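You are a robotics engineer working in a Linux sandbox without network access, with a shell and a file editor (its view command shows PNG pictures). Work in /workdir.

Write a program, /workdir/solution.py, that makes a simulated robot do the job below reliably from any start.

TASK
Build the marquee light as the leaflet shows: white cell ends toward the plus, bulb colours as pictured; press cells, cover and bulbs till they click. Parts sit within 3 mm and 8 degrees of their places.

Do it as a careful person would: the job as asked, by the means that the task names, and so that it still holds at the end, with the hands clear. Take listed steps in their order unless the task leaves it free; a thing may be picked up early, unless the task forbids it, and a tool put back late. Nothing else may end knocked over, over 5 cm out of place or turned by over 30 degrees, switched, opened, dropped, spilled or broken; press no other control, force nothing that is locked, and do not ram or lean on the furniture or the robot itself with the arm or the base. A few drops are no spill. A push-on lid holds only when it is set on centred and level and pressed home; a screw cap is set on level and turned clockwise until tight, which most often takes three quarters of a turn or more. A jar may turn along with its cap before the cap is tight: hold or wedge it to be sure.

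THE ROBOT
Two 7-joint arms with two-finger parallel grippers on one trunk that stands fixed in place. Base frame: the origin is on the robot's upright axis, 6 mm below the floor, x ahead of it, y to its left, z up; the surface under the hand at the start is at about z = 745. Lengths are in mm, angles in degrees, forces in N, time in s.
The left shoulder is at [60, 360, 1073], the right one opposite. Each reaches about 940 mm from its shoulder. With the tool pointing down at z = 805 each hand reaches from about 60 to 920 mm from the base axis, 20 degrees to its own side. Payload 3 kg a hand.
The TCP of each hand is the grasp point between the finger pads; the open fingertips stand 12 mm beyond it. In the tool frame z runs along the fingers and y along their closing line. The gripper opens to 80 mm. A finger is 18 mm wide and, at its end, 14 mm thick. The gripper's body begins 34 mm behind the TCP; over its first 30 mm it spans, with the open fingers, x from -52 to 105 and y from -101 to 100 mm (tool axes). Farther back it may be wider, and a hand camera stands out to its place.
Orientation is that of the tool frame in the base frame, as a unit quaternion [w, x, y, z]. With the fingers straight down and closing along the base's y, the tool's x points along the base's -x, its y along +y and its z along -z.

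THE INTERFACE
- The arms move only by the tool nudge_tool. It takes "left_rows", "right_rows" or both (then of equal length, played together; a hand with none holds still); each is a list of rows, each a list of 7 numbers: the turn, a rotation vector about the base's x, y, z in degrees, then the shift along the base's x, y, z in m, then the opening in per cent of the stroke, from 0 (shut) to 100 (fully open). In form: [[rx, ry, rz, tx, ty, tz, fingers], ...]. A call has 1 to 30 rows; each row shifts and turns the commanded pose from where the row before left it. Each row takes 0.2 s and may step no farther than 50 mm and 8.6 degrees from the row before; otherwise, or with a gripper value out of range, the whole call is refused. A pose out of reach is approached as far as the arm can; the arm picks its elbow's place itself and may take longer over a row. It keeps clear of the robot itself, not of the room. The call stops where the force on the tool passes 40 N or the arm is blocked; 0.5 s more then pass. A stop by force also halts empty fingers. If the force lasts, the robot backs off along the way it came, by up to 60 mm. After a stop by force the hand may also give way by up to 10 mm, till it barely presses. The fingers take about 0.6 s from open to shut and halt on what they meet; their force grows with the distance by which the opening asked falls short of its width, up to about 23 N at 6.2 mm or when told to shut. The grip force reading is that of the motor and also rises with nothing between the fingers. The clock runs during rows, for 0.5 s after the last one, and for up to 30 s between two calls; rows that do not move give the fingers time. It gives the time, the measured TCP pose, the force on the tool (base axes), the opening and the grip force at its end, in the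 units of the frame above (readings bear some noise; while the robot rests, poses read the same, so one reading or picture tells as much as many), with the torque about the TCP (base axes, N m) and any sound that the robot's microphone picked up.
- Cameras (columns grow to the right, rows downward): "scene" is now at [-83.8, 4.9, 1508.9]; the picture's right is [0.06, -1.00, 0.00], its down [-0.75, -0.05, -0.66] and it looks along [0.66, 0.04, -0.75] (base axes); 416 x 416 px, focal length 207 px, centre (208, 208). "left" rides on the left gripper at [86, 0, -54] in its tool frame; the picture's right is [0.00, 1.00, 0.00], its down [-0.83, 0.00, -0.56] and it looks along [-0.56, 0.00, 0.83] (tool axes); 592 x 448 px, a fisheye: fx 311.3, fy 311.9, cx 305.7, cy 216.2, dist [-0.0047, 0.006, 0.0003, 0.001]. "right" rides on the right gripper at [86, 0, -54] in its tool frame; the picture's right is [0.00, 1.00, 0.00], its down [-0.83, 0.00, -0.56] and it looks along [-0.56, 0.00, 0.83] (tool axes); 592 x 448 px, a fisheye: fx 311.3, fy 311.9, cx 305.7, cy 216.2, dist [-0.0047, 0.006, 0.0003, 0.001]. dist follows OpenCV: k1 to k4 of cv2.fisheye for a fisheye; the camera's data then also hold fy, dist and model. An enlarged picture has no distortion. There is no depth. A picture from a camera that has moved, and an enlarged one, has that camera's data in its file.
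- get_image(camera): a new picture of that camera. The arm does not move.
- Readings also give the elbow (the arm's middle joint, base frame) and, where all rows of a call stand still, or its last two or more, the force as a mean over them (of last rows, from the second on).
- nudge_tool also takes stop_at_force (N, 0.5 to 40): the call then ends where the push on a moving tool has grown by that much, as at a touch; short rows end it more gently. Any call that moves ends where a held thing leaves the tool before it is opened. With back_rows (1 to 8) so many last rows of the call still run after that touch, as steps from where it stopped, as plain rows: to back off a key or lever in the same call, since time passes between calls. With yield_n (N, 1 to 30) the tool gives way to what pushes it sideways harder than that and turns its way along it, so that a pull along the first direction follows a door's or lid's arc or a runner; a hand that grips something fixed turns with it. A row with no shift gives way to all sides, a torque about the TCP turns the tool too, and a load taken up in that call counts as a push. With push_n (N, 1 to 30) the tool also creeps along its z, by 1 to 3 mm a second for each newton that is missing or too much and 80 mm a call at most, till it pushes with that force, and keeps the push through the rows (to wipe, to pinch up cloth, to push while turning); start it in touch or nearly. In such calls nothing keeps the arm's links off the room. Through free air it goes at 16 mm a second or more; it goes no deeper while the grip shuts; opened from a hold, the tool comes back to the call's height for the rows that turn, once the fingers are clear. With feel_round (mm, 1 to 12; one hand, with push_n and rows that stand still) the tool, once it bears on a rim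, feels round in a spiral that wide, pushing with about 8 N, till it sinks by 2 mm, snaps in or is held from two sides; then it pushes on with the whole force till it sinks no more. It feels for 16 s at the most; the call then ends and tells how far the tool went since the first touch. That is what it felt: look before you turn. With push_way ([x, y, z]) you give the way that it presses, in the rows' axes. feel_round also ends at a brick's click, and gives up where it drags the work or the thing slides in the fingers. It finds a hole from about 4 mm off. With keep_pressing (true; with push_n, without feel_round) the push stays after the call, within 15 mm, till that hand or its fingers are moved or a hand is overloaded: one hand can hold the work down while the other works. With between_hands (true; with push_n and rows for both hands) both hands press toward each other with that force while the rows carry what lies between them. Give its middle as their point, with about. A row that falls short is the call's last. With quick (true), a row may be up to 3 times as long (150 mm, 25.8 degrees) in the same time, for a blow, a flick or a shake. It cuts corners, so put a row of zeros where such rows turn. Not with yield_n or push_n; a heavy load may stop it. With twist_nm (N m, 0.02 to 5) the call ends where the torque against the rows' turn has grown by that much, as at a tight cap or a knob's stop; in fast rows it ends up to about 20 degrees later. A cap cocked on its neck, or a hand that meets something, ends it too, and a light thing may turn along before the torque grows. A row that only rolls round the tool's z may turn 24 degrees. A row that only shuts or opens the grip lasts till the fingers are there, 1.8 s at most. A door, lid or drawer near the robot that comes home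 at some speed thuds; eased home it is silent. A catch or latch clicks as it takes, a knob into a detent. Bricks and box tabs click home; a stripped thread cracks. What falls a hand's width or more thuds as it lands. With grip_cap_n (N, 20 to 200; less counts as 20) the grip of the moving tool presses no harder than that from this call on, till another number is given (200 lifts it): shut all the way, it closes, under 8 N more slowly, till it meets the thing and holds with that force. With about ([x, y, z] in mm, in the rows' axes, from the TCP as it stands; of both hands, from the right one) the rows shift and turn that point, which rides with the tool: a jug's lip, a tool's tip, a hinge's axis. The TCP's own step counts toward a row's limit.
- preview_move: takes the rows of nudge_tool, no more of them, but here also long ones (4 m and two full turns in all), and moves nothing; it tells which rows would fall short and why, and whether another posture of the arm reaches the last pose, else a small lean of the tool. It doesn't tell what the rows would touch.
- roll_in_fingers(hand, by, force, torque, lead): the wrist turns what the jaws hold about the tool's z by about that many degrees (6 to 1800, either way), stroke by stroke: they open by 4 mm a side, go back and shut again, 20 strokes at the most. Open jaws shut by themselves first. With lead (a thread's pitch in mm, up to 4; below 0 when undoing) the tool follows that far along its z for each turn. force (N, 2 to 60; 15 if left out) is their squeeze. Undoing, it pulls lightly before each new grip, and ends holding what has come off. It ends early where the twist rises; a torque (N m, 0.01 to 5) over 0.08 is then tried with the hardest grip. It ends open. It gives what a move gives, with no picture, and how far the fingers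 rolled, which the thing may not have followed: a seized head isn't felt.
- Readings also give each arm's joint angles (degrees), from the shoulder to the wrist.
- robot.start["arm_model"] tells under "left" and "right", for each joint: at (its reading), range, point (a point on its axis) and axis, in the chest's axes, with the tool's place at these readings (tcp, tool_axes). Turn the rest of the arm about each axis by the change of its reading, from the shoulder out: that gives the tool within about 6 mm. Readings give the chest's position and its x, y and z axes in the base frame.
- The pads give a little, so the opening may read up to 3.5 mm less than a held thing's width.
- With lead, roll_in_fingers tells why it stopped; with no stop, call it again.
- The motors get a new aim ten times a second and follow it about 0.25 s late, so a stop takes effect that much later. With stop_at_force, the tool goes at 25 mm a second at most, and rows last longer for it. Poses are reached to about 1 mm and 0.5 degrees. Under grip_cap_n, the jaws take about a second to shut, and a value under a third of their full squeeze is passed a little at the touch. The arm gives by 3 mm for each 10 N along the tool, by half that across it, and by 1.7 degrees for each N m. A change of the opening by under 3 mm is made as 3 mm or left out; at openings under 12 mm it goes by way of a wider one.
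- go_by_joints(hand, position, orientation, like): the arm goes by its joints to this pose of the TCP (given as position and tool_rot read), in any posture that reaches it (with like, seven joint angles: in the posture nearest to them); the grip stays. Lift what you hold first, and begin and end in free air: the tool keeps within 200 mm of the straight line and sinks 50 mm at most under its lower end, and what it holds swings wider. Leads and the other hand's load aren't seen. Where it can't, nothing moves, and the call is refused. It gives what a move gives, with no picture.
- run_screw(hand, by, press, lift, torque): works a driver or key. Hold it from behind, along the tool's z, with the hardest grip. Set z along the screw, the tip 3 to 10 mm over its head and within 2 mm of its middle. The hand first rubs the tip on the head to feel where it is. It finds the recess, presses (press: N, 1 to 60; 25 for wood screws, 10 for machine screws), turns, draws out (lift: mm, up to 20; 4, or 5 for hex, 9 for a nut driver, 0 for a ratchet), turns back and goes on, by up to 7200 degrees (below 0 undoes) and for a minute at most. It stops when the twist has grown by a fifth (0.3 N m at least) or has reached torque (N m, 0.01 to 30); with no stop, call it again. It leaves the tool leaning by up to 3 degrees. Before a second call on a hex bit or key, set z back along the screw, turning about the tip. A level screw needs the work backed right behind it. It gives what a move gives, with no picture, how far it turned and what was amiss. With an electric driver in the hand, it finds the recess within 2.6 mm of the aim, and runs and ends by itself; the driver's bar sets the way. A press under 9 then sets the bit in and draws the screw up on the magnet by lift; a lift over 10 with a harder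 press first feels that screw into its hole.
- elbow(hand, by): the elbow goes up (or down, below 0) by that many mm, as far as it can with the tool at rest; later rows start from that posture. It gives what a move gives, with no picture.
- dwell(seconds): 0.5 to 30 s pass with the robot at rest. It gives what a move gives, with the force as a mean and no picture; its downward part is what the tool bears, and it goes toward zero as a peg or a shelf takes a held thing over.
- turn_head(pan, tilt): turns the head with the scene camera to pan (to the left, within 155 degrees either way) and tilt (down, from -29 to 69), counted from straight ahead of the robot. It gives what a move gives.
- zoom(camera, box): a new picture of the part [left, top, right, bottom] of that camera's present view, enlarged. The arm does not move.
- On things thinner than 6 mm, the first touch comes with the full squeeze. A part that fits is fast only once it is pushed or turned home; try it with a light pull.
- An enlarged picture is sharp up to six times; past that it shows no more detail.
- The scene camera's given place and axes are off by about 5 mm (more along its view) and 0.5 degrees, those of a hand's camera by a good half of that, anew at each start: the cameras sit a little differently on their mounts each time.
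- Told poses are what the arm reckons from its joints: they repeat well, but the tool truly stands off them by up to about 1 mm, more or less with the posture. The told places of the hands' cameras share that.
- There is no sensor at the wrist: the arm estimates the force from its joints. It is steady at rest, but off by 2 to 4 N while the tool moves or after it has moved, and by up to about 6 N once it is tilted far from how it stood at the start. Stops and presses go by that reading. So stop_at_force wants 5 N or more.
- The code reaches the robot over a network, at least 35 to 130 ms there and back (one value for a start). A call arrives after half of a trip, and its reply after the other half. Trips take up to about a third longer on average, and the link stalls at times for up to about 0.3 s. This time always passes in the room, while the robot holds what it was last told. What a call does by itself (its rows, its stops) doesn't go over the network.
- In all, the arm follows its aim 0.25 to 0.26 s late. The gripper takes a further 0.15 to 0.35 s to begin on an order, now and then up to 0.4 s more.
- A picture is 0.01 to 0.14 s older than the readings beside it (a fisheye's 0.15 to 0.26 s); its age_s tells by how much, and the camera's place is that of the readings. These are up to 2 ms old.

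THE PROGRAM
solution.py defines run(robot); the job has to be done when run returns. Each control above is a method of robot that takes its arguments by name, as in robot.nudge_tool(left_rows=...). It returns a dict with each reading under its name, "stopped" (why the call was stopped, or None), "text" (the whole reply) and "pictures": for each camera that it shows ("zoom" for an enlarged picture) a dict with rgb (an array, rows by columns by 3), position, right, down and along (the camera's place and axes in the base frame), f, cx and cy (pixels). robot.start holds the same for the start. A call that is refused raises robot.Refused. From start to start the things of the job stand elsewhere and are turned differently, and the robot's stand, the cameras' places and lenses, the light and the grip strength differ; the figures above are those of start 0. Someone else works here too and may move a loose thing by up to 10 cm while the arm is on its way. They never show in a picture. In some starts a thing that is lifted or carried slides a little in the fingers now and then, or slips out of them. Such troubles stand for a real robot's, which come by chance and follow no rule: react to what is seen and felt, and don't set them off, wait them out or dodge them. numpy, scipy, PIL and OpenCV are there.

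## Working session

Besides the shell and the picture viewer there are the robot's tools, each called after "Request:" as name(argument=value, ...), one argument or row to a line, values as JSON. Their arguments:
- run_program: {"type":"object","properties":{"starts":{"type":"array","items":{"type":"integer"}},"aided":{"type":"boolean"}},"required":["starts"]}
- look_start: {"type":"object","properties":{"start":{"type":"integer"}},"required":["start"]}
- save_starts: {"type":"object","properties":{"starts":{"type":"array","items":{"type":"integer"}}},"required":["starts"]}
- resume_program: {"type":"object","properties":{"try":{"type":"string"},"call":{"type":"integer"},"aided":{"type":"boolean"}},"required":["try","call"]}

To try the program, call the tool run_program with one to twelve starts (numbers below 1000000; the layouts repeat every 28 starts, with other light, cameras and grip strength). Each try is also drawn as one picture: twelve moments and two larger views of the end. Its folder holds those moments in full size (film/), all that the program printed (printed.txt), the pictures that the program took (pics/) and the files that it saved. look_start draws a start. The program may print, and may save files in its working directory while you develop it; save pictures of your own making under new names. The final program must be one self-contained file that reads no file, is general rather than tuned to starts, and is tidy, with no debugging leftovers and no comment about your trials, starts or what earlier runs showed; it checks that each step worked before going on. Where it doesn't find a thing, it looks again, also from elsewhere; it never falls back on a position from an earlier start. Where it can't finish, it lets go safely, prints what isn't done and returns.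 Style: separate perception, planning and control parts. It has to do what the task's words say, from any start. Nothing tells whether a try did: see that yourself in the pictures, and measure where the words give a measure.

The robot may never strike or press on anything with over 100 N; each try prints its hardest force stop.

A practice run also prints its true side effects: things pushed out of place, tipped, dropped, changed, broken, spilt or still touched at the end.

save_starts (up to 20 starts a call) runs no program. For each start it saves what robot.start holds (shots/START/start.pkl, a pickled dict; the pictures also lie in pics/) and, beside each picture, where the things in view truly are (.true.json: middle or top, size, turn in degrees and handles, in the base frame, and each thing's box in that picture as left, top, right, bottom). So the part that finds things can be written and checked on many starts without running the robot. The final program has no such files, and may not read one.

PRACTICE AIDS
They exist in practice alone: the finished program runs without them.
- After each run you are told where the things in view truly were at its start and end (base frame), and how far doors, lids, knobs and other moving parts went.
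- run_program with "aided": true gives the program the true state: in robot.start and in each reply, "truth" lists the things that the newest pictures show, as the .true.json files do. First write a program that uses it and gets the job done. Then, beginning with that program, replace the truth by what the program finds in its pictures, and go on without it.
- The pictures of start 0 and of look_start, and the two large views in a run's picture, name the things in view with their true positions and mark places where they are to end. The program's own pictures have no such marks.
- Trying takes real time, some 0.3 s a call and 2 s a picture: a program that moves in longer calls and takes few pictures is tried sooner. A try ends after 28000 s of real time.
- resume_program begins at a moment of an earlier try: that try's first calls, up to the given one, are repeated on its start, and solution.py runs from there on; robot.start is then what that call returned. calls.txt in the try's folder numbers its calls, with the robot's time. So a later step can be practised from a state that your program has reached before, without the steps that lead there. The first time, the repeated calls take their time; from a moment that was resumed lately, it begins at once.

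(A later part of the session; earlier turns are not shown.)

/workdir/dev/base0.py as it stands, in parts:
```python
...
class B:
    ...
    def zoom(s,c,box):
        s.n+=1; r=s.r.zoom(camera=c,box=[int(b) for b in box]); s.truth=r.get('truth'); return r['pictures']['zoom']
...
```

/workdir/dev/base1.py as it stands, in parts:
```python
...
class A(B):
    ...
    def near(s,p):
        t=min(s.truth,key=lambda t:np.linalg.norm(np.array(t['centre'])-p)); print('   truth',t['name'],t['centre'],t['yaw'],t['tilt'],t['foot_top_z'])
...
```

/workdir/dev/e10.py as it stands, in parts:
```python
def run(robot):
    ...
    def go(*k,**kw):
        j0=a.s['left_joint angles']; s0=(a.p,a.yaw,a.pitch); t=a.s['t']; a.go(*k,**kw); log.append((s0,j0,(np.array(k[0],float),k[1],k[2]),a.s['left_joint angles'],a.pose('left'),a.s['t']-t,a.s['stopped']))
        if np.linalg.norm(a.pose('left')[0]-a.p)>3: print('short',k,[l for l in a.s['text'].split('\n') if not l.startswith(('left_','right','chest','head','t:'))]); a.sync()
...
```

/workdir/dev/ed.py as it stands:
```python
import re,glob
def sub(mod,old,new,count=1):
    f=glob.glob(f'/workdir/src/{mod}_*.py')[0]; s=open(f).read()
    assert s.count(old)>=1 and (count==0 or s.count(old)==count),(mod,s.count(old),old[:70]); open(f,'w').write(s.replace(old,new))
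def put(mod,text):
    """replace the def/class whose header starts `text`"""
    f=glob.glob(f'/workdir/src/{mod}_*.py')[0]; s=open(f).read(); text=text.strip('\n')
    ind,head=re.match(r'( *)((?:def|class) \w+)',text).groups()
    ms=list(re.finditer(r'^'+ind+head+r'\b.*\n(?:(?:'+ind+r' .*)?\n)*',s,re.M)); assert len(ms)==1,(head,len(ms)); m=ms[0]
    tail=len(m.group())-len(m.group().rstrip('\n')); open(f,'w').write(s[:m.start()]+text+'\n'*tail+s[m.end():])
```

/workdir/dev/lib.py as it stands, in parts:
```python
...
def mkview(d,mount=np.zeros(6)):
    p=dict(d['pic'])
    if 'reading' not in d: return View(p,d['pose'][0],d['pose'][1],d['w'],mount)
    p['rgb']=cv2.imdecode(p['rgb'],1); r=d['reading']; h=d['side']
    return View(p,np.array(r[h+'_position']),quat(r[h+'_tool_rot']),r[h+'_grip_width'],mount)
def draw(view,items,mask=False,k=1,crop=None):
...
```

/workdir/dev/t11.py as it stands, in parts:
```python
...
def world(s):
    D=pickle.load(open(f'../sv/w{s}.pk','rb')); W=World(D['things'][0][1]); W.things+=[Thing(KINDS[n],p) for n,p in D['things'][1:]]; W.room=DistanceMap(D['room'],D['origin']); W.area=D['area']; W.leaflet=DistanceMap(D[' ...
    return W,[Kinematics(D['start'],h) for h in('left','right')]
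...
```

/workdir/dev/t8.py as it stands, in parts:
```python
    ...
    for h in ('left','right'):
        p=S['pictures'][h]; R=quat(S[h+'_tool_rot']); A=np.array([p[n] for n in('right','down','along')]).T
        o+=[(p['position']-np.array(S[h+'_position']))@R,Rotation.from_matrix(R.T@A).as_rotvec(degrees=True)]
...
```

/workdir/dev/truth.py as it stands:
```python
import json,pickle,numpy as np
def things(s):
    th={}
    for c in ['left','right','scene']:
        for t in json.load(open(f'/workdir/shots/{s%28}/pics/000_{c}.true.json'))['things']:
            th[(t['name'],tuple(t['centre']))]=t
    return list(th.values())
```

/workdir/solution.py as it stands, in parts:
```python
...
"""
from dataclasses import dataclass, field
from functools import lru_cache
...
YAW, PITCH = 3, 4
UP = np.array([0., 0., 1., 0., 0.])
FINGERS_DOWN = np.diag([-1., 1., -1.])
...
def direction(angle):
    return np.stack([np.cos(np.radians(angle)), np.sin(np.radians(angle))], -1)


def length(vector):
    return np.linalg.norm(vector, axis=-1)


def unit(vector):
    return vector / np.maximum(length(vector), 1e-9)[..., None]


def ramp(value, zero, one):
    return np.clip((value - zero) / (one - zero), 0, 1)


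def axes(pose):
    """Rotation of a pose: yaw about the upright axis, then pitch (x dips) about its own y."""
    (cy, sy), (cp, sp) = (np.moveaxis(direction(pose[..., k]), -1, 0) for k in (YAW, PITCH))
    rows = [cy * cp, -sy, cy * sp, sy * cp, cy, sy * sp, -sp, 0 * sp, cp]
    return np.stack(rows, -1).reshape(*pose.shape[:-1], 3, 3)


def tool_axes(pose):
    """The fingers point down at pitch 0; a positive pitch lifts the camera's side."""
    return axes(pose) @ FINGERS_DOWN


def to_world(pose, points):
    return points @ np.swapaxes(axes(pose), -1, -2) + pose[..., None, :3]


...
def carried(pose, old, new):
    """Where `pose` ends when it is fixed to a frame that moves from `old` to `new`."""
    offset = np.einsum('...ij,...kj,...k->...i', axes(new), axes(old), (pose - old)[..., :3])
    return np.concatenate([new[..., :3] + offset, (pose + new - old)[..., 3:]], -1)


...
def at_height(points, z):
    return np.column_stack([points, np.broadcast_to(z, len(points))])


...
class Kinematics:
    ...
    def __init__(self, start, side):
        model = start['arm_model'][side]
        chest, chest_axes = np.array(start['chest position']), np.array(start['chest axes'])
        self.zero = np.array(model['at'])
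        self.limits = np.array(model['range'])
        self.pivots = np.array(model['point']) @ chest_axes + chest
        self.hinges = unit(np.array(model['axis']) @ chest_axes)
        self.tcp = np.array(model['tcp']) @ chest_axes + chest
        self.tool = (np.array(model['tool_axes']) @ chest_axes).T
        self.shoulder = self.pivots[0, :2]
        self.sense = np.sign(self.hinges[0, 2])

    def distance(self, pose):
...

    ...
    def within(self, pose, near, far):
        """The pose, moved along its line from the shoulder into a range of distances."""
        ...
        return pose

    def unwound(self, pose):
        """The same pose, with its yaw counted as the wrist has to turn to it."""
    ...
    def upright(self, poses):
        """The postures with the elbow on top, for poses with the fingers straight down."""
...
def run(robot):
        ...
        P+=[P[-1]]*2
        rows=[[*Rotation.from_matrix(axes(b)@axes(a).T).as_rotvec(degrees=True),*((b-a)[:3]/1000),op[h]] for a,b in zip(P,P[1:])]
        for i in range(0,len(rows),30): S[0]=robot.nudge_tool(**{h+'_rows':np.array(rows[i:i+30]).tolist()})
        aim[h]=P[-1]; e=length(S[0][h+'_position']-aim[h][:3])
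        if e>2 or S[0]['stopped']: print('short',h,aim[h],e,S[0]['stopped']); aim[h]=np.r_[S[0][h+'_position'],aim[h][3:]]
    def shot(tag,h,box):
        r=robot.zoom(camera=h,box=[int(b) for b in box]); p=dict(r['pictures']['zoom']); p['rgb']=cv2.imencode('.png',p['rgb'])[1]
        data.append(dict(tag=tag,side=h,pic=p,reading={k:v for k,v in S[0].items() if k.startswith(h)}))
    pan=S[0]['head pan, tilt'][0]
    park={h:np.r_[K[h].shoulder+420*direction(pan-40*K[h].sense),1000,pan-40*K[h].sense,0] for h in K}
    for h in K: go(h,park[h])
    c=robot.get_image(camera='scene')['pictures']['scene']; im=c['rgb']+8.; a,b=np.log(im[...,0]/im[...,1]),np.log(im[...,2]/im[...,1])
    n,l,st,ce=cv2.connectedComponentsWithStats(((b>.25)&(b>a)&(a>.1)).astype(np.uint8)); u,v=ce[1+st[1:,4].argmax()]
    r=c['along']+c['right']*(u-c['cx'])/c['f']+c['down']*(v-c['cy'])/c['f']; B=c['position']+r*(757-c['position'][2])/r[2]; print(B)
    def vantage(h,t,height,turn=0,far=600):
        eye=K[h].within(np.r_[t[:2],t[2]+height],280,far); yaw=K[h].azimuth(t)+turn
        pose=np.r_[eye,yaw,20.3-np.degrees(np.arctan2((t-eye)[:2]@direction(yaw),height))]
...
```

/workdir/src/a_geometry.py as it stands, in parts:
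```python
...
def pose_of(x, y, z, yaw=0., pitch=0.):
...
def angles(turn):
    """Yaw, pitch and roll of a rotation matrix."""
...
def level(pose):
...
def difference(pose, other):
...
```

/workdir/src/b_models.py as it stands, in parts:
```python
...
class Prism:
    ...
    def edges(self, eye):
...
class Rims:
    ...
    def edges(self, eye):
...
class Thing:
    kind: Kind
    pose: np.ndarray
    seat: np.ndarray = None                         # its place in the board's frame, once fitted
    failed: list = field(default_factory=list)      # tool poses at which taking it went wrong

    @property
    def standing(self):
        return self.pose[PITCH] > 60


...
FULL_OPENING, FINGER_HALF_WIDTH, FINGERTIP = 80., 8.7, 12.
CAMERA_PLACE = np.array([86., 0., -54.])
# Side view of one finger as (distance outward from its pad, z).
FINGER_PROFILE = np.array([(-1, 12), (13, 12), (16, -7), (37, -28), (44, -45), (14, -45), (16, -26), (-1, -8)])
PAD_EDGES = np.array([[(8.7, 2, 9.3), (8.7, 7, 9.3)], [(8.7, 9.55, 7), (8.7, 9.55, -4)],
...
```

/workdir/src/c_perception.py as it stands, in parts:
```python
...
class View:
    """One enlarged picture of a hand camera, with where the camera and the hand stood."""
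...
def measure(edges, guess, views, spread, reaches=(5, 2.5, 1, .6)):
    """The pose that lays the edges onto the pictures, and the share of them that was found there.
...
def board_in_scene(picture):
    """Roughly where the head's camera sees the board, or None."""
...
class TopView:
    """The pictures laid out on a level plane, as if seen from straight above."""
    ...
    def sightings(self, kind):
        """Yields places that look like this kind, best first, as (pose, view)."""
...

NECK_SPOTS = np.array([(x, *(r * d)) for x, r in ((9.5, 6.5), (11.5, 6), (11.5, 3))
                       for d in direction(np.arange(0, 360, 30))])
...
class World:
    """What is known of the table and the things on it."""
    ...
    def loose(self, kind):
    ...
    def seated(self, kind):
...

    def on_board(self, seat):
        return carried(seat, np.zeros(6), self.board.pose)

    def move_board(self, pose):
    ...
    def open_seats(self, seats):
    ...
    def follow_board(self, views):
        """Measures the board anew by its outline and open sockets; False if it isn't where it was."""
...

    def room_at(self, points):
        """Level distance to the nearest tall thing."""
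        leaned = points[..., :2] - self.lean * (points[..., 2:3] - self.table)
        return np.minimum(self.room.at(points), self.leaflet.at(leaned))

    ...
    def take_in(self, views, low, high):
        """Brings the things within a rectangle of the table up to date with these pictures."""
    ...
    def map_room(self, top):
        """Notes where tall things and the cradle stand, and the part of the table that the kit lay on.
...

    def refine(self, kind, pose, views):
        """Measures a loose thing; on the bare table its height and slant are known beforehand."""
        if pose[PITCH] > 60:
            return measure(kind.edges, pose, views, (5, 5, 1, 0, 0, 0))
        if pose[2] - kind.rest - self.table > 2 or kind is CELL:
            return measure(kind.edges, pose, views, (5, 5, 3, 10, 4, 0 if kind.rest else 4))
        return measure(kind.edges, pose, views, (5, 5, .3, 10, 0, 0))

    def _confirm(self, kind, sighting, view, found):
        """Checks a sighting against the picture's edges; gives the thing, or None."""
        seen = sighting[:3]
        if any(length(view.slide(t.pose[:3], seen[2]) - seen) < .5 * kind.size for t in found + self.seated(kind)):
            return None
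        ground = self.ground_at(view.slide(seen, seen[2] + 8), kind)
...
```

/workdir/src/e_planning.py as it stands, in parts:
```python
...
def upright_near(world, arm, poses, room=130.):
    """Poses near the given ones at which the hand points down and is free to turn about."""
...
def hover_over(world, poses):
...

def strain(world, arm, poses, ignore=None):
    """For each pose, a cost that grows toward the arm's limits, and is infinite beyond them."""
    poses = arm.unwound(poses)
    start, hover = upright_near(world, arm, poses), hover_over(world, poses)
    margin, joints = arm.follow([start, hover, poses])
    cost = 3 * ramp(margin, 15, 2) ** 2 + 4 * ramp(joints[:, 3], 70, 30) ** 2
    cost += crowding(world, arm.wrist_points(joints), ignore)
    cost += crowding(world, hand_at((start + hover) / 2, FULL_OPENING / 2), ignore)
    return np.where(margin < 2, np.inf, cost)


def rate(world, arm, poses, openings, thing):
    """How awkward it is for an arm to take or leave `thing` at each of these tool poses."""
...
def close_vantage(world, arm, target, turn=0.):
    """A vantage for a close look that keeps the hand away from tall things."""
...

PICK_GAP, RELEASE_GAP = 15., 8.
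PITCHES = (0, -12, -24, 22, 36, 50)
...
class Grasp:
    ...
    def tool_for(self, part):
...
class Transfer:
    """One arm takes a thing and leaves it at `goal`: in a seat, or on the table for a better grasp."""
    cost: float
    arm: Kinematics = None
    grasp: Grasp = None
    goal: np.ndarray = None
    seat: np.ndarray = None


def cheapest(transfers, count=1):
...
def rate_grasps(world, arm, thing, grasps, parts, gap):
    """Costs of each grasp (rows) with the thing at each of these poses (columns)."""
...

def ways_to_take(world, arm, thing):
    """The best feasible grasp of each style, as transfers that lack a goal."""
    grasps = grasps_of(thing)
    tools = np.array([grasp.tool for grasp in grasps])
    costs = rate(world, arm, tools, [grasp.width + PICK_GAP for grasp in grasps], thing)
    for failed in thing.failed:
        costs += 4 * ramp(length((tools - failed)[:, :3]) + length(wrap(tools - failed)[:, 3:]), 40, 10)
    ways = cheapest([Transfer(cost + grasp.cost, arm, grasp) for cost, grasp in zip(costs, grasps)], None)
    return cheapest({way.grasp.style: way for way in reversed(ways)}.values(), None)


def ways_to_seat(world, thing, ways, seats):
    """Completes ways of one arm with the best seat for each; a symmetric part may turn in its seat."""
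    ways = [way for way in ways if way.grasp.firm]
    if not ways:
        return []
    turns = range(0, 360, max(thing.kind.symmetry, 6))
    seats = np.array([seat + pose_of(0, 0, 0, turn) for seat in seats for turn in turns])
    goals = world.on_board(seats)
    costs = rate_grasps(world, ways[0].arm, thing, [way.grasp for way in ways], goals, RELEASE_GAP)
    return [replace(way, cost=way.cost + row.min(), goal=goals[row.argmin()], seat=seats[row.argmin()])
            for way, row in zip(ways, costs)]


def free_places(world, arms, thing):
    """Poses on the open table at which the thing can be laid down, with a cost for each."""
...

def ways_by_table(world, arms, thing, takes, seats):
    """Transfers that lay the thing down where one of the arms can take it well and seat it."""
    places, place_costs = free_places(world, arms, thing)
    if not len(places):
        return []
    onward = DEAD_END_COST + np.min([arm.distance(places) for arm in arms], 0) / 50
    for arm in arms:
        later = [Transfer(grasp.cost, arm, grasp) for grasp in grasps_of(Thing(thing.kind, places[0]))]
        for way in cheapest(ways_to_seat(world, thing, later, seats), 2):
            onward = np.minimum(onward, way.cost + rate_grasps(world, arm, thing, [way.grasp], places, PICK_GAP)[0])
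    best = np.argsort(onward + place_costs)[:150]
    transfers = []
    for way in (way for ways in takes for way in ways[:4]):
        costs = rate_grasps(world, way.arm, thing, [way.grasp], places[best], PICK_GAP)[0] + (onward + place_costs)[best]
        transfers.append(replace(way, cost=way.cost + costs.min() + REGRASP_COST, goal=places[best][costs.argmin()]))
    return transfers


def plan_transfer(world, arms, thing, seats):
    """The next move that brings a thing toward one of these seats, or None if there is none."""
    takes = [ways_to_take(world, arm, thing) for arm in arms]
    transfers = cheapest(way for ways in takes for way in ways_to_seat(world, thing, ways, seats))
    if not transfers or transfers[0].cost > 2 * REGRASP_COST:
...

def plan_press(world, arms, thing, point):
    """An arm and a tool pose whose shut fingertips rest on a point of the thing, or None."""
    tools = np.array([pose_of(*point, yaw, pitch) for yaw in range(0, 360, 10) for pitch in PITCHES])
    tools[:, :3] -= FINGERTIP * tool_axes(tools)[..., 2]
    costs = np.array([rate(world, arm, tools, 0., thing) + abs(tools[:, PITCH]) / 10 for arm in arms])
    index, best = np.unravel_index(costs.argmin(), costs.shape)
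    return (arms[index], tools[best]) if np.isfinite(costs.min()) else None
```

```bash
cd /workdir && cat > src/f_control.py <<'E'


# ======================================================================================
# Control
# ======================================================================================

FREE_PACE, CARRY_PACE, NEAR_PACE, FINE_PACE = 45., 30., 8., 2.      # mm a row
GIVE = np.array([.15, .15, .3])                                     # mm per N, along the tool's axes
PAD_BOX = [136, 108, 476, 448]


class Setback(Exception):
    """Something didn't go as planned; the job has to look again."""


class Arm(Kinematics):
    """Moves one arm and takes the pictures of its hand's camera."""

    def __init__(self, robot, side):
        super().__init__(robot.start, side)
        self.robot, self.reply = robot, robot.start
        self.lens = robot.start['pictures'][side]
        self.mount = np.zeros(6)
        self.opening = FULL_OPENING
        self.aim = self.pose
        self.clicked = False

    def read(self, name):
        return np.array(self.reply[f'{self.side}_{name}'], float)

    @property
    def pose(self):
        tool = Rotation.from_quat(np.roll(self.read('tool_rot'), -1)).as_matrix()
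        return self.unwound([*self.read('position'), *angles(tool @ FINGERS_DOWN)])

    @property
    def holding(self):
        return self.opening == 0 and self.read('grip_width') > 5

    @property
    def lag(self):
        """How far above its aim something holds the hand."""
        return self.pose[2] - self.aim[2]

    def picture(self, box):
        picture = self.robot.zoom(camera=self.side, box=[int(edge) for edge in box])['pictures']['zoom']
        return View(picture, self.pose[:3], tool_axes(self.pose), self.read('grip_width'), self.mount)

    def picture_of(self, target, radius):
        ray = unit(((target[:3] - self.pose[:3]) @ tool_axes(self.pose) - CAMERA_PLACE - self.mount[:3]) @ CAMERA_AXES)
        size = np.array(self.lens['rgb'].shape[1::-1])
        half = min(self.lens['f'] * np.arctan(radius / length(target[:3] - self.eye)), size.min() / 2)
        middle = [self.lens['cx'], self.lens['cy']] + self.lens['f'] * np.arccos(ray[2]) * unit(ray[:2])
        middle = np.clip(middle, half, size - half)
        return self.picture([*(middle - half), *(middle + half)])

    @property
    def eye(self):
        return self.pose[:3] + tool_axes(self.pose) @ CAMERA_PLACE

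    def _note(self, reply):
        self.reply = reply
        self.clicked |= any(sound in str(reply.get('heard')) for sound in ('snap', 'click'))
        if reply['stopped']:
            self.aim = self.pose
            raise Setback(reply['stopped'])

    def move(self, *poses, pace=None, **options):
        """Goes through the poses in straight lines."""
        pace = pace or (CARRY_PACE if self.holding else FREE_PACE)
        way = [self.aim]
        for pose in poses:
            change = self.unwound(pose) - way[-1]
            count = int(np.ceil(max(length(change[:3]) / pace, length(change[3:]) / 8, 1)))
            way += list(way[-1] + np.outer(np.arange(1, count + 1) / count, change))
        way = np.array(way)
        turns = Rotation.from_matrix(axes(way[1:]) @ np.swapaxes(axes(way[:-1]), 1, 2)).as_rotvec(degrees=True)
        rows = at_height(np.hstack([turns, np.diff(way[:, :3], axis=0) / 1000]), 100 * self.opening / FULL_OPENING)
        for first in range(0, len(rows), 30):
            self._note(self.robot.nudge_tool(**{f'{self.side}_rows': rows[first:first + 30].tolist()}, **options))
        self.aim = way[-1]

    def go(self, *poses, pace=None):
        """Moves through free air and comes to rest."""
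        self.move(*poses, poses[-1], pace=pace)
        if length((self.pose - self.aim)[:3]) > 5:
            self.aim = self.pose
            raise Setback('the arm fell short')

    def settle(self, pose):
        """Goes to a pose and works off the error that the joints' friction leaves."""
        self.go(pose, pace=NEAR_PACE)
        for _ in range(3):
            error = difference(self.pose, self.aim)
            if length(error[:2]) < .4 and abs(error[2]) < .7 and np.abs(error[3:]).max() < .3:
                break
            self.aim = self.aim + .7 * error
            self.move(pose)

    def set_fingers(self, opening):
        self.opening = min(opening, FULL_OPENING)
        self.move(self.aim, self.aim)

    def turn_to(self, pose):
        """Turns the upright hand by its last joint, which also puts the elbow back on top."""
        pose = self.unwound(pose)
        like = self.upright(pose[None])[0]
        orientation = np.roll(Rotation.from_matrix(tool_axes(pose)).as_quat(), 1)
        try:
            self._note(self.robot.go_by_joints(hand=self.side, position=pose[:3].tolist(),
                                               orientation=orientation.tolist(), like=like.tolist()))
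            self.aim = self.pose
        except self.robot.Refused:
            self.go(pose)

    def travel(self, world, pose, room=130.):
        """Goes to a pose by way of upright ones that keep clear of everything on the table."""
        pose = self.unwound(pose)
        way = route(world, self, self.aim, pose, room)
        if self.aim[2] < world.table + HOVER_HEIGHT - 5:
            way = [hover_over(world, self.aim), *way]
        self.go(*way)
        turned = pose_of(*way[-1][:3], pose[YAW])
        if abs(turned[YAW] - self.aim[YAW]) > 15 or np.abs(self.read('joint angles')[[2, 4]]).max() > 6:
            self.turn_to(turned)
        self.go(pose)

    def lower_to(self, pose):
        """Goes straight down, ready to stop at a touch over the last part."""
        self.go(pose_of(*pose[:2], self.aim[2]) + pose * [0, 0, 0, 1, 1, 1], pose + 30 * UP, pace=2 * NEAR_PACE)
        self.move(pose, pace=4, stop_at_force=10)

    def press(self, pose, limit):
        """Presses down from a pose, a little harder each time, till it clicks or the force is at its limit."""
        tool = tool_axes(pose)
        give = pose_of(*tool @ (GIVE * tool[2]))
        for force in range(6, 60, 4):
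            if self.clicked or self.read('force')[2] > limit or self.pose[2] < pose[2] - 6:
                break
            self.move(pose - force * give)
        self.move(pose + (self.pose[2] - pose[2]) * UP)
E
cat > src/g_job.py <<'E'


# ======================================================================================
# The job
# ======================================================================================

TRIES_PER_PART, MOST_SURVEYS = 9, 5
PROBES = [(0, 0), (0, 0), (1.1, 0), (-1.1, 0), (0, 1.1), (0, -1.1)]


class Unfinished(Exception):
    """The job can't be taken any further."""


class Job:
    def __init__(self, robot):
        self.robot = robot
        self.arms = [Arm(robot, side) for side in ('left', 'right')]
        self.facing = robot.start['head pan, tilt'][0]
        self.world = None
        self.busy = None            # the arm that is over the table; the other one waits aside
        self.transfer = None        # what it is carrying
        self.surveys = 0

    def waiting_pose(self, arm):
        azimuth = self.facing - 40 * arm.sense
        return pose_of(*arm.shoulder + 420 * direction(azimuth), USUAL_TABLE + 255, azimuth)

    def use(self, arm):
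        if self.busy not in (None, arm):
            self.busy.travel(self.world, self.waiting_pose(self.busy))
        self.busy = arm
        return arm

    def arm_for(self, target):
        return self.use(min(self.arms, key=lambda arm: max(arm.distance(target), 680) - 40 * (arm is self.busy)))

    # Looking

    def get_bearings(self):
        """Finds the board, calibrates both hands' cameras on it and takes stock of the table."""
        for arm in self.arms:
            arm.go(self.waiting_pose(arm))
        self.world = World(pose_of(*self.spot_board()[:2], USUAL_TABLE))
        for arm in sorted(self.arms, key=lambda arm: -arm.distance(self.world.board.pose)):
            self.calibrate(self.use(arm))
        self.survey()

    def spot_board(self):
        for turn in (0, 35, -35):
            if turn:
                self.robot.turn_head(pan=self.facing + turn, tilt=50)
            place = board_in_scene(self.robot.get_image(camera='scene')['pictures']['scene'])
            if place is not None:
                return place
        raise Unfinished('the board is nowhere to be seen')

    def calibrate(self, arm):
        target, views = self.world.board.pose + BOARD_TOP * UP, []
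        for height, turn, far in ((330, -60 * arm.sense, 540), (330, 70 * arm.sense, 540), (340, 0, 600)):
            arm.go(vantage(arm, target, height, turn, far))
            views.append(arm.picture_of(target, 185))
        board = find_board(views[-1:], target)
        if board is None:
            raise Setback('the board is no longer where it was')
        arm.mount, board = calibrate([arm.picture(PAD_BOX), *views], board)
        self.world = World(board)

    def survey(self):
        """Looks over the whole table from high up, each time from somewhat other places."""
        if self.surveys == MOST_SURVEYS:
            raise Unfinished('a part is nowhere to be seen')
        frame = pose_of(*self.world.board.pose[:3], self.facing)
        spots = np.array([(ahead, side * aside, 0.) for side in (1, -1)
                          for ahead, aside in ((-130, 150), (130, 150), (130, 450), (-130, 450))])
        spots[:, :2] += 50 * direction(90 * self.surveys) * (self.surveys > 0)
        self.surveys += 1
        views = []
        for arm in sorted(self.arms, key=lambda arm: arm is not self.busy):
            for target in to_world(frame, spots):
                if arm is min(self.arms, key=lambda other: other.distance(target)):
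                    pose = vantage(self.use(arm), target, 470)
                    if arm.aim[2] < self.world.table + 200:
                        arm.travel(self.world, level(arm.within(pose, 340, 500)) - 120 * UP)
                    arm.go(pose)
                    views.append(arm.picture_of(target, 230))
        board = find_board(views, self.world.board.pose + BOARD_TOP * UP)
        if board is not None and length(difference(board, self.world.board.pose)) > 6:
            self.world.move_board(board)
        self.world.map_room(self.world.take_in(views, frame[:2] - (420, 750), frame[:2] + (450, 750)))

    def look_at(self, target, radius=125., turn=0.):
        """Takes a close look and brings what is known of that part of the table up to date."""
        arm = self.arm_for(target)
        arm.opening = 0 if arm.holding else FULL_OPENING
        arm.travel(self.world, close_vantage(self.world, arm, target[:3], turn))
        view = arm.picture_of(target, radius)
        self.world.take_in([view], target[:2] - radius - 40, target[:2] + radius + 40)
        return view

    def inspect_board(self):
        """Finds the board again, and checks that what was fitted sits in its place."""
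        for radius, turn in ((175, 0), (280, 30)):
            view = self.look_at(self.world.board.pose, radius, turn)
            if not self.world.follow_board([view]):
                board = find_board([view], self.world.board.pose + BOARD_TOP * UP)
                if board is None:
                    continue
                self.world.move_board(board)
                if not self.world.follow_board([view]):
                    continue
            self.world.check_seats(view)
            return
        self.survey()

    # Handling

    def take(self, thing, transfer):
        """Checks the thing's pose from just above it, then grips and lifts it."""
        arm, grasp = self.use(transfer.arm), transfer.grasp
        arm.opening = transfer.opening
        thing.failed.append(grasp.tool)
        arm.travel(self.world, hover_over(self.world, grasp.tool))
        pose, support = self.world.refine(thing.kind, grasp.part, [arm.picture_of(thing.pose, thing.kind.size + 15)])
        change = np.abs(difference(pose, grasp.part))
        if support < LEAST_SUPPORT or length(change[:2]) > 6 or change[YAW] > 15:
            raise Setback(f'the {thing.kind.name} is not where it was')
        shift = difference(pose, grasp.part)
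        transfer.grasp = grasp = replace(grasp, tool=grasp.tool_for(grasp.part + level(shift)), part=pose)
        thing.pose = pose
        arm.lower_to(grasp.tool)
        arm.set_fingers(0)
        if not arm.holding or grasp.firm and abs(arm.read('grip_width') + 1 - grasp.width) > 2:
            arm.set_fingers(transfer.opening)
            raise Setback(f'the fingers missed the {thing.kind.name}')
        self.transfer = transfer
        arm.go(hover_over(self.world, grasp.tool), pace=2 * NEAR_PACE)

    def carry_over(self, thing, goal):
        arm, grasp = self.transfer.arm, self.transfer.grasp
        reach = length(to_world(grasp.part, at_height(thing.kind.outline, 0)) - grasp.tool[:3]).max()
        arm.travel(self.world, hover_over(self.world, grasp.tool_for(goal)), max(130, reach + 25))
        if not arm.holding:
            raise Setback(f'the {thing.kind.name} slipped out')

    def measure_held(self, thing):
        """Measures how the thing sits in the fingers."""
        arm, grasp = self.transfer.arm, self.transfer.grasp
        guess = carried(grasp.part, grasp.tool, arm.pose)
        pose, support = measure_in_hand(thing.kind, guess, arm.picture_of(guess, thing.kind.size + 10))
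        if support > LEAST_SUPPORT:
            self.transfer.grasp = replace(grasp, tool=arm.pose, part=pose)
        return support > LEAST_SUPPORT

    def let_go(self, thing, gap):
        arm, grasp = self.transfer.arm, self.transfer.grasp
        thing.pose, self.transfer = carried(grasp.part, grasp.tool, arm.pose), None
        arm.set_fingers(arm.read('grip_width') + 1 + gap)
        arm.go(hover_over(self.world, arm.aim), pace=2 * NEAR_PACE)

    def lay_down(self, thing, goal):
        self.carry_over(thing, goal)
        with suppress(Setback):
            self.transfer.arm.lower_to(self.transfer.grasp.tool_for(goal) + .5 * UP)
        self.let_go(thing, PICK_GAP)

    def line_up(self, thing):
        """The tool pose at which the held part sits in its seat, from pictures of both."""
        arm, seat = self.transfer.arm, self.transfer.seat
        if not self.world.follow_board([arm.picture_of(self.world.on_board(seat), 200)]):
            raise Setback('the board is no longer where it was')
        if not self.measure_held(thing):
            raise Setback(f'the {thing.kind.name} has shifted in the fingers')
        tool = self.transfer.grasp.tool_for(self.world.on_board(seat))
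        if not np.isfinite(rate(self.world, arm, tool + UP, arm.read('grip_width') + 4, thing)):
            raise Setback(f'the {thing.kind.name} sits too far askew in the fingers')
        return tool

    def insert(self, thing):
        """Lowers the held part into its seat; where it bears on the rim, it is lined up anew."""
        arm, depth = self.transfer.arm, thing.kind.depth
        self.carry_over(thing, self.transfer.goal)
        for probe in PROBES:
            tool = self.line_up(thing)
            tool[:3] = to_world(level(tool), at_height([probe], 0))[0]
            arm.settle(tool + (depth + 3) * UP)
            arm.clicked = False
            for height in (depth - 2, depth - 6, 1.5):
                arm.move(tool + height * UP, pace=FINE_PACE)
                if arm.lag > 1.3:
                    break
            if arm.pose[2] < tool[2] + 4:
                break
            arm.go(hover_over(self.world, tool), pace=NEAR_PACE)
        else:
            raise Setback(f'the {thing.kind.name} does not go in')
        arm.press(tool, 25 if thing.kind.clicks else 4)
        seat = self.transfer.seat
        self.let_go(thing, RELEASE_GAP)
        thing.seat = seat

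    def press_home(self, thing):
        """Presses on a part that is in its seat but hasn't clicked, with the shut fingertips."""
        top = thing.pose[:3] + thing.kind.blocks[0, 4] * UP[:3]
        plan = plan_press(self.world, self.arms, thing, top)
        if plan is None:
            return False
        arm, tool = plan
        self.use(arm).opening = 0
        arm.travel(self.world, hover_over(self.world, tool))
        arm.clicked = False
        arm.settle(tool + 12 * UP)
        with suppress(Setback):
            arm.move(tool + UP, pace=1, stop_at_force=10)
        arm.press(arm.aim, 31)
        arm.go(hover_over(self.world, tool), pace=2 * NEAR_PACE)
        return arm.clicked

    def fit(self, thing):
        arm = self.transfer.arm
        self.insert(thing)
        thing.home = arm.clicked or not thing.kind.clicks
        self.inspect_board()
        for _ in range(2):
            if thing.seat is not None and not thing.home:
                thing.home = self.press_home(thing)
                self.inspect_board()

    def recover(self, thing):
        """After a setback: puts down what the hand still holds, and sees where things are now."""
        arm, transfer = self.busy, self.transfer
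        if transfer and arm.holding:
            self.inspect_board()
            self.lay_down(thing, plan_set_down(self.world, self.arms, thing, transfer))
        elif transfer:
            self.transfer = None
            self.world.things.remove(thing)
            self.look_at(pose_of(*arm.pose[:2], self.world.table), 220)
            if self.world.missing(thing.kind):
                self.survey()
        else:
            self.inspect_board()

    # The leaflet's steps

    def next_move(self, thing, seats):
        """A transfer of this thing, or else of a neighbour that is in the fingers' way."""
        others = [other for kind in PARTS for other in self.world.loose(kind) if other is not thing]
        gaps = {other: length((other.pose - thing.pose)[:2]) - other.kind.size - thing.kind.size for other in others}
        for mover in [thing, *sorted((other for other in others if gaps[other] < 30), key=gaps.get)]:
            transfer = plan_transfer(self.world, self.arms, mover, seats if mover is thing else [])
            if transfer:
                return mover, transfer
        thing.failed.append(thing.pose)
        raise Setback(f'there is no way to take the {thing.kind.name}')

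    def advance(self, kind, seats):
        """Brings one part of a kind a step nearer to its seat."""
        if not self.world.loose(kind):
            self.survey()
            return
        thing = min(self.world.loose(kind), key=lambda t: (len(t.failed), length((t.pose - self.world.board.pose)[:2])))
        self.look_at(thing.pose, max(125, kind.size + 50), (0, 35, -35)[len(thing.failed) % 3])
        if thing not in self.world.things:
            return
        self.handled, transfer = self.next_move(thing, seats)
        self.take(self.handled, transfer)
        if transfer.seat is None:
            self.lay_down(self.handled, transfer.goal)
            self.handled.failed.clear()
        else:
            self.fit(self.handled)

    def fill(self, kind, seats):
        """Does one step of the leaflet."""
        upset = False
        for _ in range(TRIES_PER_PART * (len(seats) + 1)):
            try:
                if upset:
                    self.recover(self.handled)
                    upset = False
                if not self.world.open_seats(seats):
                    return
                self.advance(kind, self.world.open_seats(seats))
            except Setback as setback:
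                print(f'Trying again: {setback}')
                upset = True
        raise Unfinished(f'the {kind.name} could not be fitted')

    def withdraw(self):
        """Lets go of what is still held, as low as the hand can go, and takes the hands clear."""
        with suppress(Setback):
            if self.transfer and self.busy.holding:
                self.lay_down(self.handled, plan_set_down(self.world, self.arms, self.handled, self.transfer))
        with suppress(Setback):
            self.use(None)

    def report(self):
        for kind, seats in STEPS:
            fitted = self.world.seated(kind) if self.world else []
            if len(fitted) < len(seats):
                print(f'Not done: {len(seats) - len(fitted)} x {kind.name} not fitted')
            if not all(thing.home for thing in fitted):
                print(f'Not sure: a {kind.name} is in its place, but no click was heard')


def run(robot):
    job = Job(robot)
    try:
        job.get_bearings()
        for kind, seats in STEPS:
            job.fill(kind, seats)
        print('All parts are in their places.')
    except (Unfinished, Setback, robot.Refused) as reason:
        print(f'Stopping: {reason}')
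    job.withdraw()
    job.report()
E
cd dev && cat > p3.py <<'E'
from ed import *
sub('a','from dataclasses','from contextlib import suppress\nfrom dataclasses')
sub('b',"CAMERA_PLACE = np.array([86., 0., -54.])\n","CAMERA_PLACE = np.array([86., 0., -54.])\nCAMERA_AXES = np.array([(0, 1, 0), (-.827, 0, -.562), (-.562, 0, .827)]).T\n")
sub('b',"    failed: list","    home: bool = False                              # whether it has clicked there\n    failed: list")
sub('c','''    def on_board(self, seat):''','''    def missing(self, kind):
        return kind.count > sum(thing.kind is kind for thing in self.things)

    def on_board(self, seat):''')
sub('c','''    def room_at(self, points):''','''    def check_seats(self, view):
        """Parts that don't show in their seats count as loose again, and are looked for on the board."""
        for thing in [t for t in self.things if t.seat is not None and not (t.kind.clicks and t.home)]:
            if thing.kind is CELL and self.seated(COVER) or not thing.kind.clicks and self.seated(BULBS[0]):
                continue
            pose, support = measure(thing.kind.edges, thing.pose, [view], (3, 3, .5, 3, 0, 0))
            error = np.abs(difference(pose, thing.pose))
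            thing.check = support, error
            if support < LEAST_SUPPORT or length(error[:2]) > 2.5 or error[YAW] > 4:
                thing.seat, thing.home = None, False
                self.take_in([view], self.board.pose[:2] - 220, self.board.pose[:2] + 220)

    def room_at(self, points):''')
put('c','''
    def refine(self, kind, pose, views):
        """Measures a loose thing; on the bare table its height and slant are known beforehand."""
        if pose[PITCH] > 60:
            return measure(kind.edges, pose, views, (5, 5, 1, 0, 0, 0))
        flat, support = measure(kind.edges, pose, views, (5, 5, .3, 10, 0, 0))
        raised = pose[2] - kind.rest - self.table > 2
        if raised or kind is CELL:
            free, free_support = measure(kind.edges, flat, views, (5, 5, 4, 10, 6, 0 if kind.rest else 4))
            if raised or free_support > support + .15:
                return free, free_support
        return flat, support
''')
sub('c','''NECK_SPOTS = ''','''def find_board(views, near):
    """The board's pose, if it shows within some 150 mm of a point on its top; else None."""
    top = TopView(views, near[:2] - 320, near[:2] + 320, near[2])
    for pose, view in top.sightings(BOARD):
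        return measure(BOARD.edges[:1], pose - BOARD_TOP * UP, [view], (5, 5, .3, 3, 0, 0), (10, 6, 3))[0]
    return None


def measure_in_hand(kind, guess, view):
    """The pose of a held part, which may have slid or swung a little since it was gripped."""
    return measure(kind.edges, guess, [view], (1.5, 1.5, 1.5, 3, 4, 3), (4, 2.5, 1.5, 1, .5))


NECK_SPOTS = ''')
sub('e','''def strain(''','''def route(world, arm, start, end, room):
    """Upright poses from near `start` to near `end` on which the hand swings with the arm."""
    ends = upright_near(world, arm, np.array([start, end]), room)
    polar = np.column_stack([arm.azimuth(ends), arm.distance(ends), ends[:, 2]])
    way = [pose_of(*arm.shoulder + radius * direction(azimuth), z, start[YAW] + azimuth - polar[0, 0])
           for azimuth, radius, z in np.linspace(*polar, 2 + int(length(ends[1, :2] - ends[0, :2]) / 85))]
    return list(upright_near(world, arm, np.array(way), room))


def strain(''')
sub('e',"PICK_GAP, RELEASE_GAP = 15., 8.","PICK_GAP, RELEASE_GAP, TIGHT_GAP = 15., 8., 6.")
sub('e',"    goal: np.ndarray = None\n","    opening: float = FULL_OPENING\n    goal: np.ndarray = None\n")
put('e','''
def ways_to_take(world, arm, thing):
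    """The best feasible grasp of each style, as transfers that lack a goal."""
    ways = [Transfer(grasp.cost + cost, arm, grasp, grasp.width + gap)
            for grasp in grasps_of(thing) for gap, cost in ((PICK_GAP, 0), (TIGHT_GAP, 3))]
    tools = np.array([way.grasp.tool for way in ways])
    costs = rate(world, arm, tools, [way.opening for way in ways], thing)
    for failed in thing.failed:
        costs += 3 * ramp(length(difference(tools, failed)), 40, 10)
    ways = cheapest([replace(way, cost=way.cost + cost) for way, cost in zip(ways, costs)], None)
    return cheapest({way.grasp.style: way for way in reversed(ways)}.values(), None)
''')
sub('e',"    if not ways:\n","    if not ways or not seats:\n")
put('e','''
def ways_by_table(world, arms, thing, takes, seats):
    """Transfers that lay the thing down where one of the arms can take it well and seat it."""
    places, place_costs = free_places(world, arms, thing)
    if not len(places):
        return []
    onward = DEAD_END_COST + np.min([arm.distance(places) for arm in arms], 0) / 50
    for arm in arms:
        later = [Transfer(grasp.cost, arm, grasp) for grasp in grasps_of(Thing(thing.kind, places[0]))]
        for way in cheapest(ways_to_seat(world, thing, later, seats), 2):
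            onward = np.minimum(onward, way.cost + rate_grasps(world, arm, thing, [way.grasp], places, PICK_GAP)[0])
    best = np.argsort(onward + place_costs)[:150]
    goals, rest = places[best], (onward + place_costs)[best] + REGRASP_COST
    if thing.kind not in BULBS:
        slant = thing.pose - level(thing.pose)
        goals = goals + slant + thing.kind.size * np.sin(np.radians(length(slant))) * UP
    transfers = []
    for way in (way for ways in takes for way in ways[:4]):
        costs = rate_grasps(world, way.arm, thing, [way.grasp], goals, PICK_GAP)[0] + rest
        transfers.append(replace(way, cost=way.cost + costs.min(), goal=goals[costs.argmin()]))
    return transfers
''')
sub('e','''def plan_press(''','''def plan_set_down(world, arms, thing, transfer):
    """Where to leave a held thing: on the open table, or else where it came from."""
    transfers = cheapest(ways_by_table(world, arms, thing, [[transfer]], []))
    return transfers[0].goal if transfers else thing.pose


def plan_press(''')
sub('g',"        self.surveys = 0\n","        self.handled = None\n        self.surveys = 0\n")
E
python3 p3.py && python3 t4.py 1 28 30 32 50 && python3 t11.py 0 28 30 32 50
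cat > dbg.py <<'E'


# ---------------- development wrapper
import sys, pickle, time, traceback
_run = run
def run(robot):
    out = sys.stdout; sys.stdout = open('log.txt', 'w', buffering=1); np.set_printoptions(precision=1, suppress=True, linewidth=200, floatmode='fixed')
    G = globals(); D = dict(views=[], plans=[], start={k: v for k, v in robot.start.items() if k != 'pictures'}); now = [0]; truth = {}; J = []
    def f(x): return '[' + ' '.join('%.1f' % v for v in np.ravel(x)) + ']'
    def hook(owner, name, after=None, before=None):
        old = G[name] if owner is None else getattr(owner, name)
        def new(*a, **k):
            if before: before(*a, **k)
            r = old(*a, **k)
            if after: after(r, *a, **k)
            return r
        G.__setitem__(name, new) if owner is None else setattr(owner, name, new)
    def view(r, self, picture, tcp, tool, width, mount):
        self.n = len(D['views']); D['views'].append(dict(pic={**picture, 'rgb': cv2.imencode('.jpg', picture['rgb'], [1, 98, cv2.IMWRITE_JPEG_SAMPLING_FACTOR, 0x111111])[1]}, tcp=tcp, tool=tool, width=width, mount=mount, by=[s.name for s in traceback.extract_stack() if s.name not in ('new', 'view', 'picture', 'picture_of')][-2:], world=snap(J[0].world) if J[0].world else None))
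    def snap(w): return dict(table=w.table, things=[(t.kind.name, t.pose.copy(), t.seat, t.home, list(t.failed)) for t in w.things])
    def note(self, reply):
        now[0] = reply['t']
        if reply.get('heard') or reply['stopped']: print('    !', reply['t'], reply.get('heard'), reply['stopped'], f(reply[self.side + '_position']), f(reply[self.side + '_force']), reply[self.side + '_grip_width'])
    def moved(r, self, *p, pace=None, **k):
        by = traceback.extract_stack()[-3].name
        if by in ('insert', 'press', 'feel_in'): print('      ', by, 'err', f(difference(self.pose, self.aim)[:3]), 'z %.1f' % (self.pose[2] - D.get('z', 0)), 'F', f(self.read('force')), self.read('grip_width'))
    def lined(r, *a): D['z'] = r[2]; print('    tool', f(r))
    def planned(p, w, arms, th, seats):
        D['plans'].append((snap(w), w.things.index(th)))
        print('PLAN', len(D['plans']) - 1, now[0], th.kind.name, f(th.pose), p and f"{p.arm.side} c={p.cost:.1f} r={p.arm.distance(p.grasp.tool):.0f} {f(p.grasp.style)} -> {f(p.grasp.tool_for(p.goal))} {'table' if p.seat is None else f(p.seat[:2])}")
    def roomed(r, w, top):
        D['room'] = dict(room=w.room.distances > 0, leaflet=w.leaflet.distances > 0, lean=w.lean, origin=w.room.origin, area=w.area); D.setdefault('first', snap(w)); cv2.imwrite('top.jpg', top.rgb.transpose(1, 0, 2)[::-1, ::-1, ::-1])
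        print('SURVEY', now[0], {k.name: len(w.loose(k)) + len(w.seated(k)) for k in PARTS + HOLDERS if len(w.loose(k)) + len(w.seated(k)) != k.count})
    def refined(r, w, kind, pose, views):
        if traceback.extract_stack()[-3].name == 'take': print('    hover v%d' % views[0].n, f(difference(r[0], pose)), '%.2f' % r[1])
    def checked(r, w, view):
        for t in w.things:
            if hasattr(t, 'check'): print('    check v%d' % view.n, t.kind.name, '%.2f' % t.check[0], f(t.check[1]), t.seat is not None); del t.check
    def b0(w, views): w.old = w.board.pose
    hook(Job, '__init__', lambda r, s, *a: J.append(s)); hook(View, '__init__', view); hook(Arm, '_note', None, note); hook(Arm, 'move', moved); hook(Job, 'line_up', lined); hook(None, 'plan_transfer', planned)
    hook(World, 'map_room', roomed); hook(World, 'refine', refined); hook(World, 'check_seats', checked)
    hook(World, 'follow_board', lambda r, w, views: print('    board v%d' % views[0].n, f(difference(w.board.pose, w.old)[:4]), '%.2f' % w.board.support, 'z%.1f' % w.board.pose[2]), b0)
    hook(None, 'measure_in_hand', lambda r, kind, guess, view: print('    held v%d' % view.n, f((r[0] - guess)[:3] @ view.tool), f(difference(r[0], guess)[3:]), '%.2f' % r[1], 'w', view.width))
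    hook(None, 'calibrate', lambda r, *a: print('CAL', np.round(r[0], 2).tolist(), f(r[1])))
    hook(Job, 'press_home', lambda r, *a: print('    PRESS_HOME', r))
    t0 = time.time(); c0 = time.process_time()
    try: _run(robot)
    except Exception: traceback.print_exc(file=sys.stdout)
    print('END sim %.0f real %.0f cpu %.0f' % (now[0], time.time() - t0, time.process_time() - c0)); pickle.dump(D, open('data.pkl', 'wb')); sys.stdout = out
E
cat > build.sh <<'E'
#!/bin/bash
cd /workdir; cat src/[a-z]_*.py > solution.py; [ "$1" = final ] || cat dev/dbg.py >> solution.py; python3 -c "import solution" && wc -l solution.py
E
chmod +x build.sh; ./build.sh; df -h /workdir | tail -1
```

```text
28 z -1.0 -0.3 {} [] min 0.67 0.84 [0.79, 0.33] 6.7s
30 z -0.3 -2.1 {} ['yellow bulb [913.0, -99.0, 753.0] [-6. -8. -0.] -82 tilt 74'] min 0.66 0.72 [0.85, 0.3] 6.7s
32 z -1.4 -0.6 {} [] min 0.63 0.74 [0.76, 0.25] 6.8s
50 z -0.5 -0.3 {} [] min 0.61 0.77 [0.87, 0.25] 6.8s
28 8s l0:28l0:6 l0:6 l0:3 l0:5 l0:3 r45:3 r22:10l50:2 r40:4 l45:2 r45:2 r-24:4 r40:4 r0:9l50:2 r50:2 l50:2 r-24:8 r50:2
30 8s l0:6 r-12:21l0:6 l22:4 l0:3 l0:3 r40:3 l45:5 r-24:3 r45:3 l-12:11l50:2 l40:4 l45:2 !NONE([ 907. -101.  755.  275.   16.   -0.] r=885)!FAIL l-24:4 l45:3 l50:2 l50:2
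32 14s l0:6 l-24:22l0:6 l0:3 l0:4 l-12:7 l-12:10l50:2 l50:2 r-24:11l50:2 r-24:3 l50:2 l50:2 l0:10l50:2 r-24:3 l0:9l50:2 l50:2 r50:2 r50:2
50 12s r0:7 r0:6 r0:3 l0:3 l36:22l0:4 r50:2 r0:9l50:2 r50:2 r50:2 r40:3 r-24:5 r45:3 r0:9r50:2 r0:9l50:2 l50:2 r45:2 r0:9r50:2
1780 solution.py
/dev/vda        252G  2.0G   80G   3% /
```

Request:
run_program(
  starts=[50],
  aided=true,
)

```text
start 50: the program ran to its end; ended at 1593 s after 1174 calls; force stops 1, the hardest at 40 N; side effects: none; picture: runs/016_start50/film.png
truly, at the start (base frame, mm): marquee board middle [677.0, -62.0, 761.0], turned 73.0 degrees; gold numeral one middle [928.0, 243.0, 752.0], turned -83.0 degrees; gold numeral five middle [677.0, 229.0, 752.0], turned -28.0 degrees; pink globe bulb middle [415.0, -480.0, 756.0], turned 142.0 degrees; yellow globe bulb middle [737.0, -248.0, 756.0], turned 100.0 degrees; teal globe bulb middle [808.0, -481.0, 756.0], turned 164.0 degrees; pink globe bulb middle [507.0, -97.0, 756.0], turned -17.0 degrees; yellow globe bulb middle [784.0, -395.0, 756.0], turned -63.0 degrees; teal globe bulb middle [811.0, -174.0, 756.0], turned 54.0 degrees; pink globe bulb middle [499.0, -375.0, 756.0], turned 103.0 degrees; yellow globe bulb middle [417.0, -310.0, 756.0], turned -121.0 degrees; teal globe bulb middle [429.0, -246.0, 756.0], turned 178.0 degrees; pink globe bulb middle [802.0, -324.0, 756.0], turned 129.0 degrees; yellow globe bulb middle [739.0, -541.0, 756.0], turned -164.0 degrees; teal globe bulb middle [464.0, -199.0, 756.0], turned 16.0 degrees; light cell middle [831.0, -271.0, 753.0], turned -32.0 degrees
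truly, at the end (base frame, mm): marquee board middle [688.0, -43.0, 761.0], turned 82.0 degrees; gold numeral one middle [928.0, 243.0, 752.0], turned -83.0 degrees; gold numeral five middle [677.0, 229.0, 752.0], turned -28.0 degrees; pink globe bulb middle [415.0, -480.0, 756.0], turned 142.0 degrees; yellow globe bulb middle [737.0, -248.0, 756.0], turned 100.0 degrees; teal globe bulb middle [808.0, -481.0, 756.0], turned 164.0 degrees; pink globe bulb middle [507.0, -97.0, 756.0], turned -17.0 degrees; yellow globe bulb middle [784.0, -395.0, 756.0], turned -63.0 degrees; teal globe bulb middle [811.0, -174.0, 756.0], turned 54.0 degrees; pink globe bulb middle [497.0, -375.0, 756.0], turned 135.0 degrees; yellow globe bulb middle [417.0, -310.0, 756.0], turned -121.0 degrees; teal globe bulb middle [429.0, -246.0, 756.0], turned 178.0 degrees; pink globe bulb middle [802.0, -324.0, 756.0], turned 129.0 degrees; yellow globe bulb middle [739.0, -541.0, 756.0], turned -164.0 degrees; teal globe bulb middle [464.0, -199.0, 756.0], turned 16.0 degrees; light cell middle [510.0, -162.0, 753.0], turned -40.0 degrees
```

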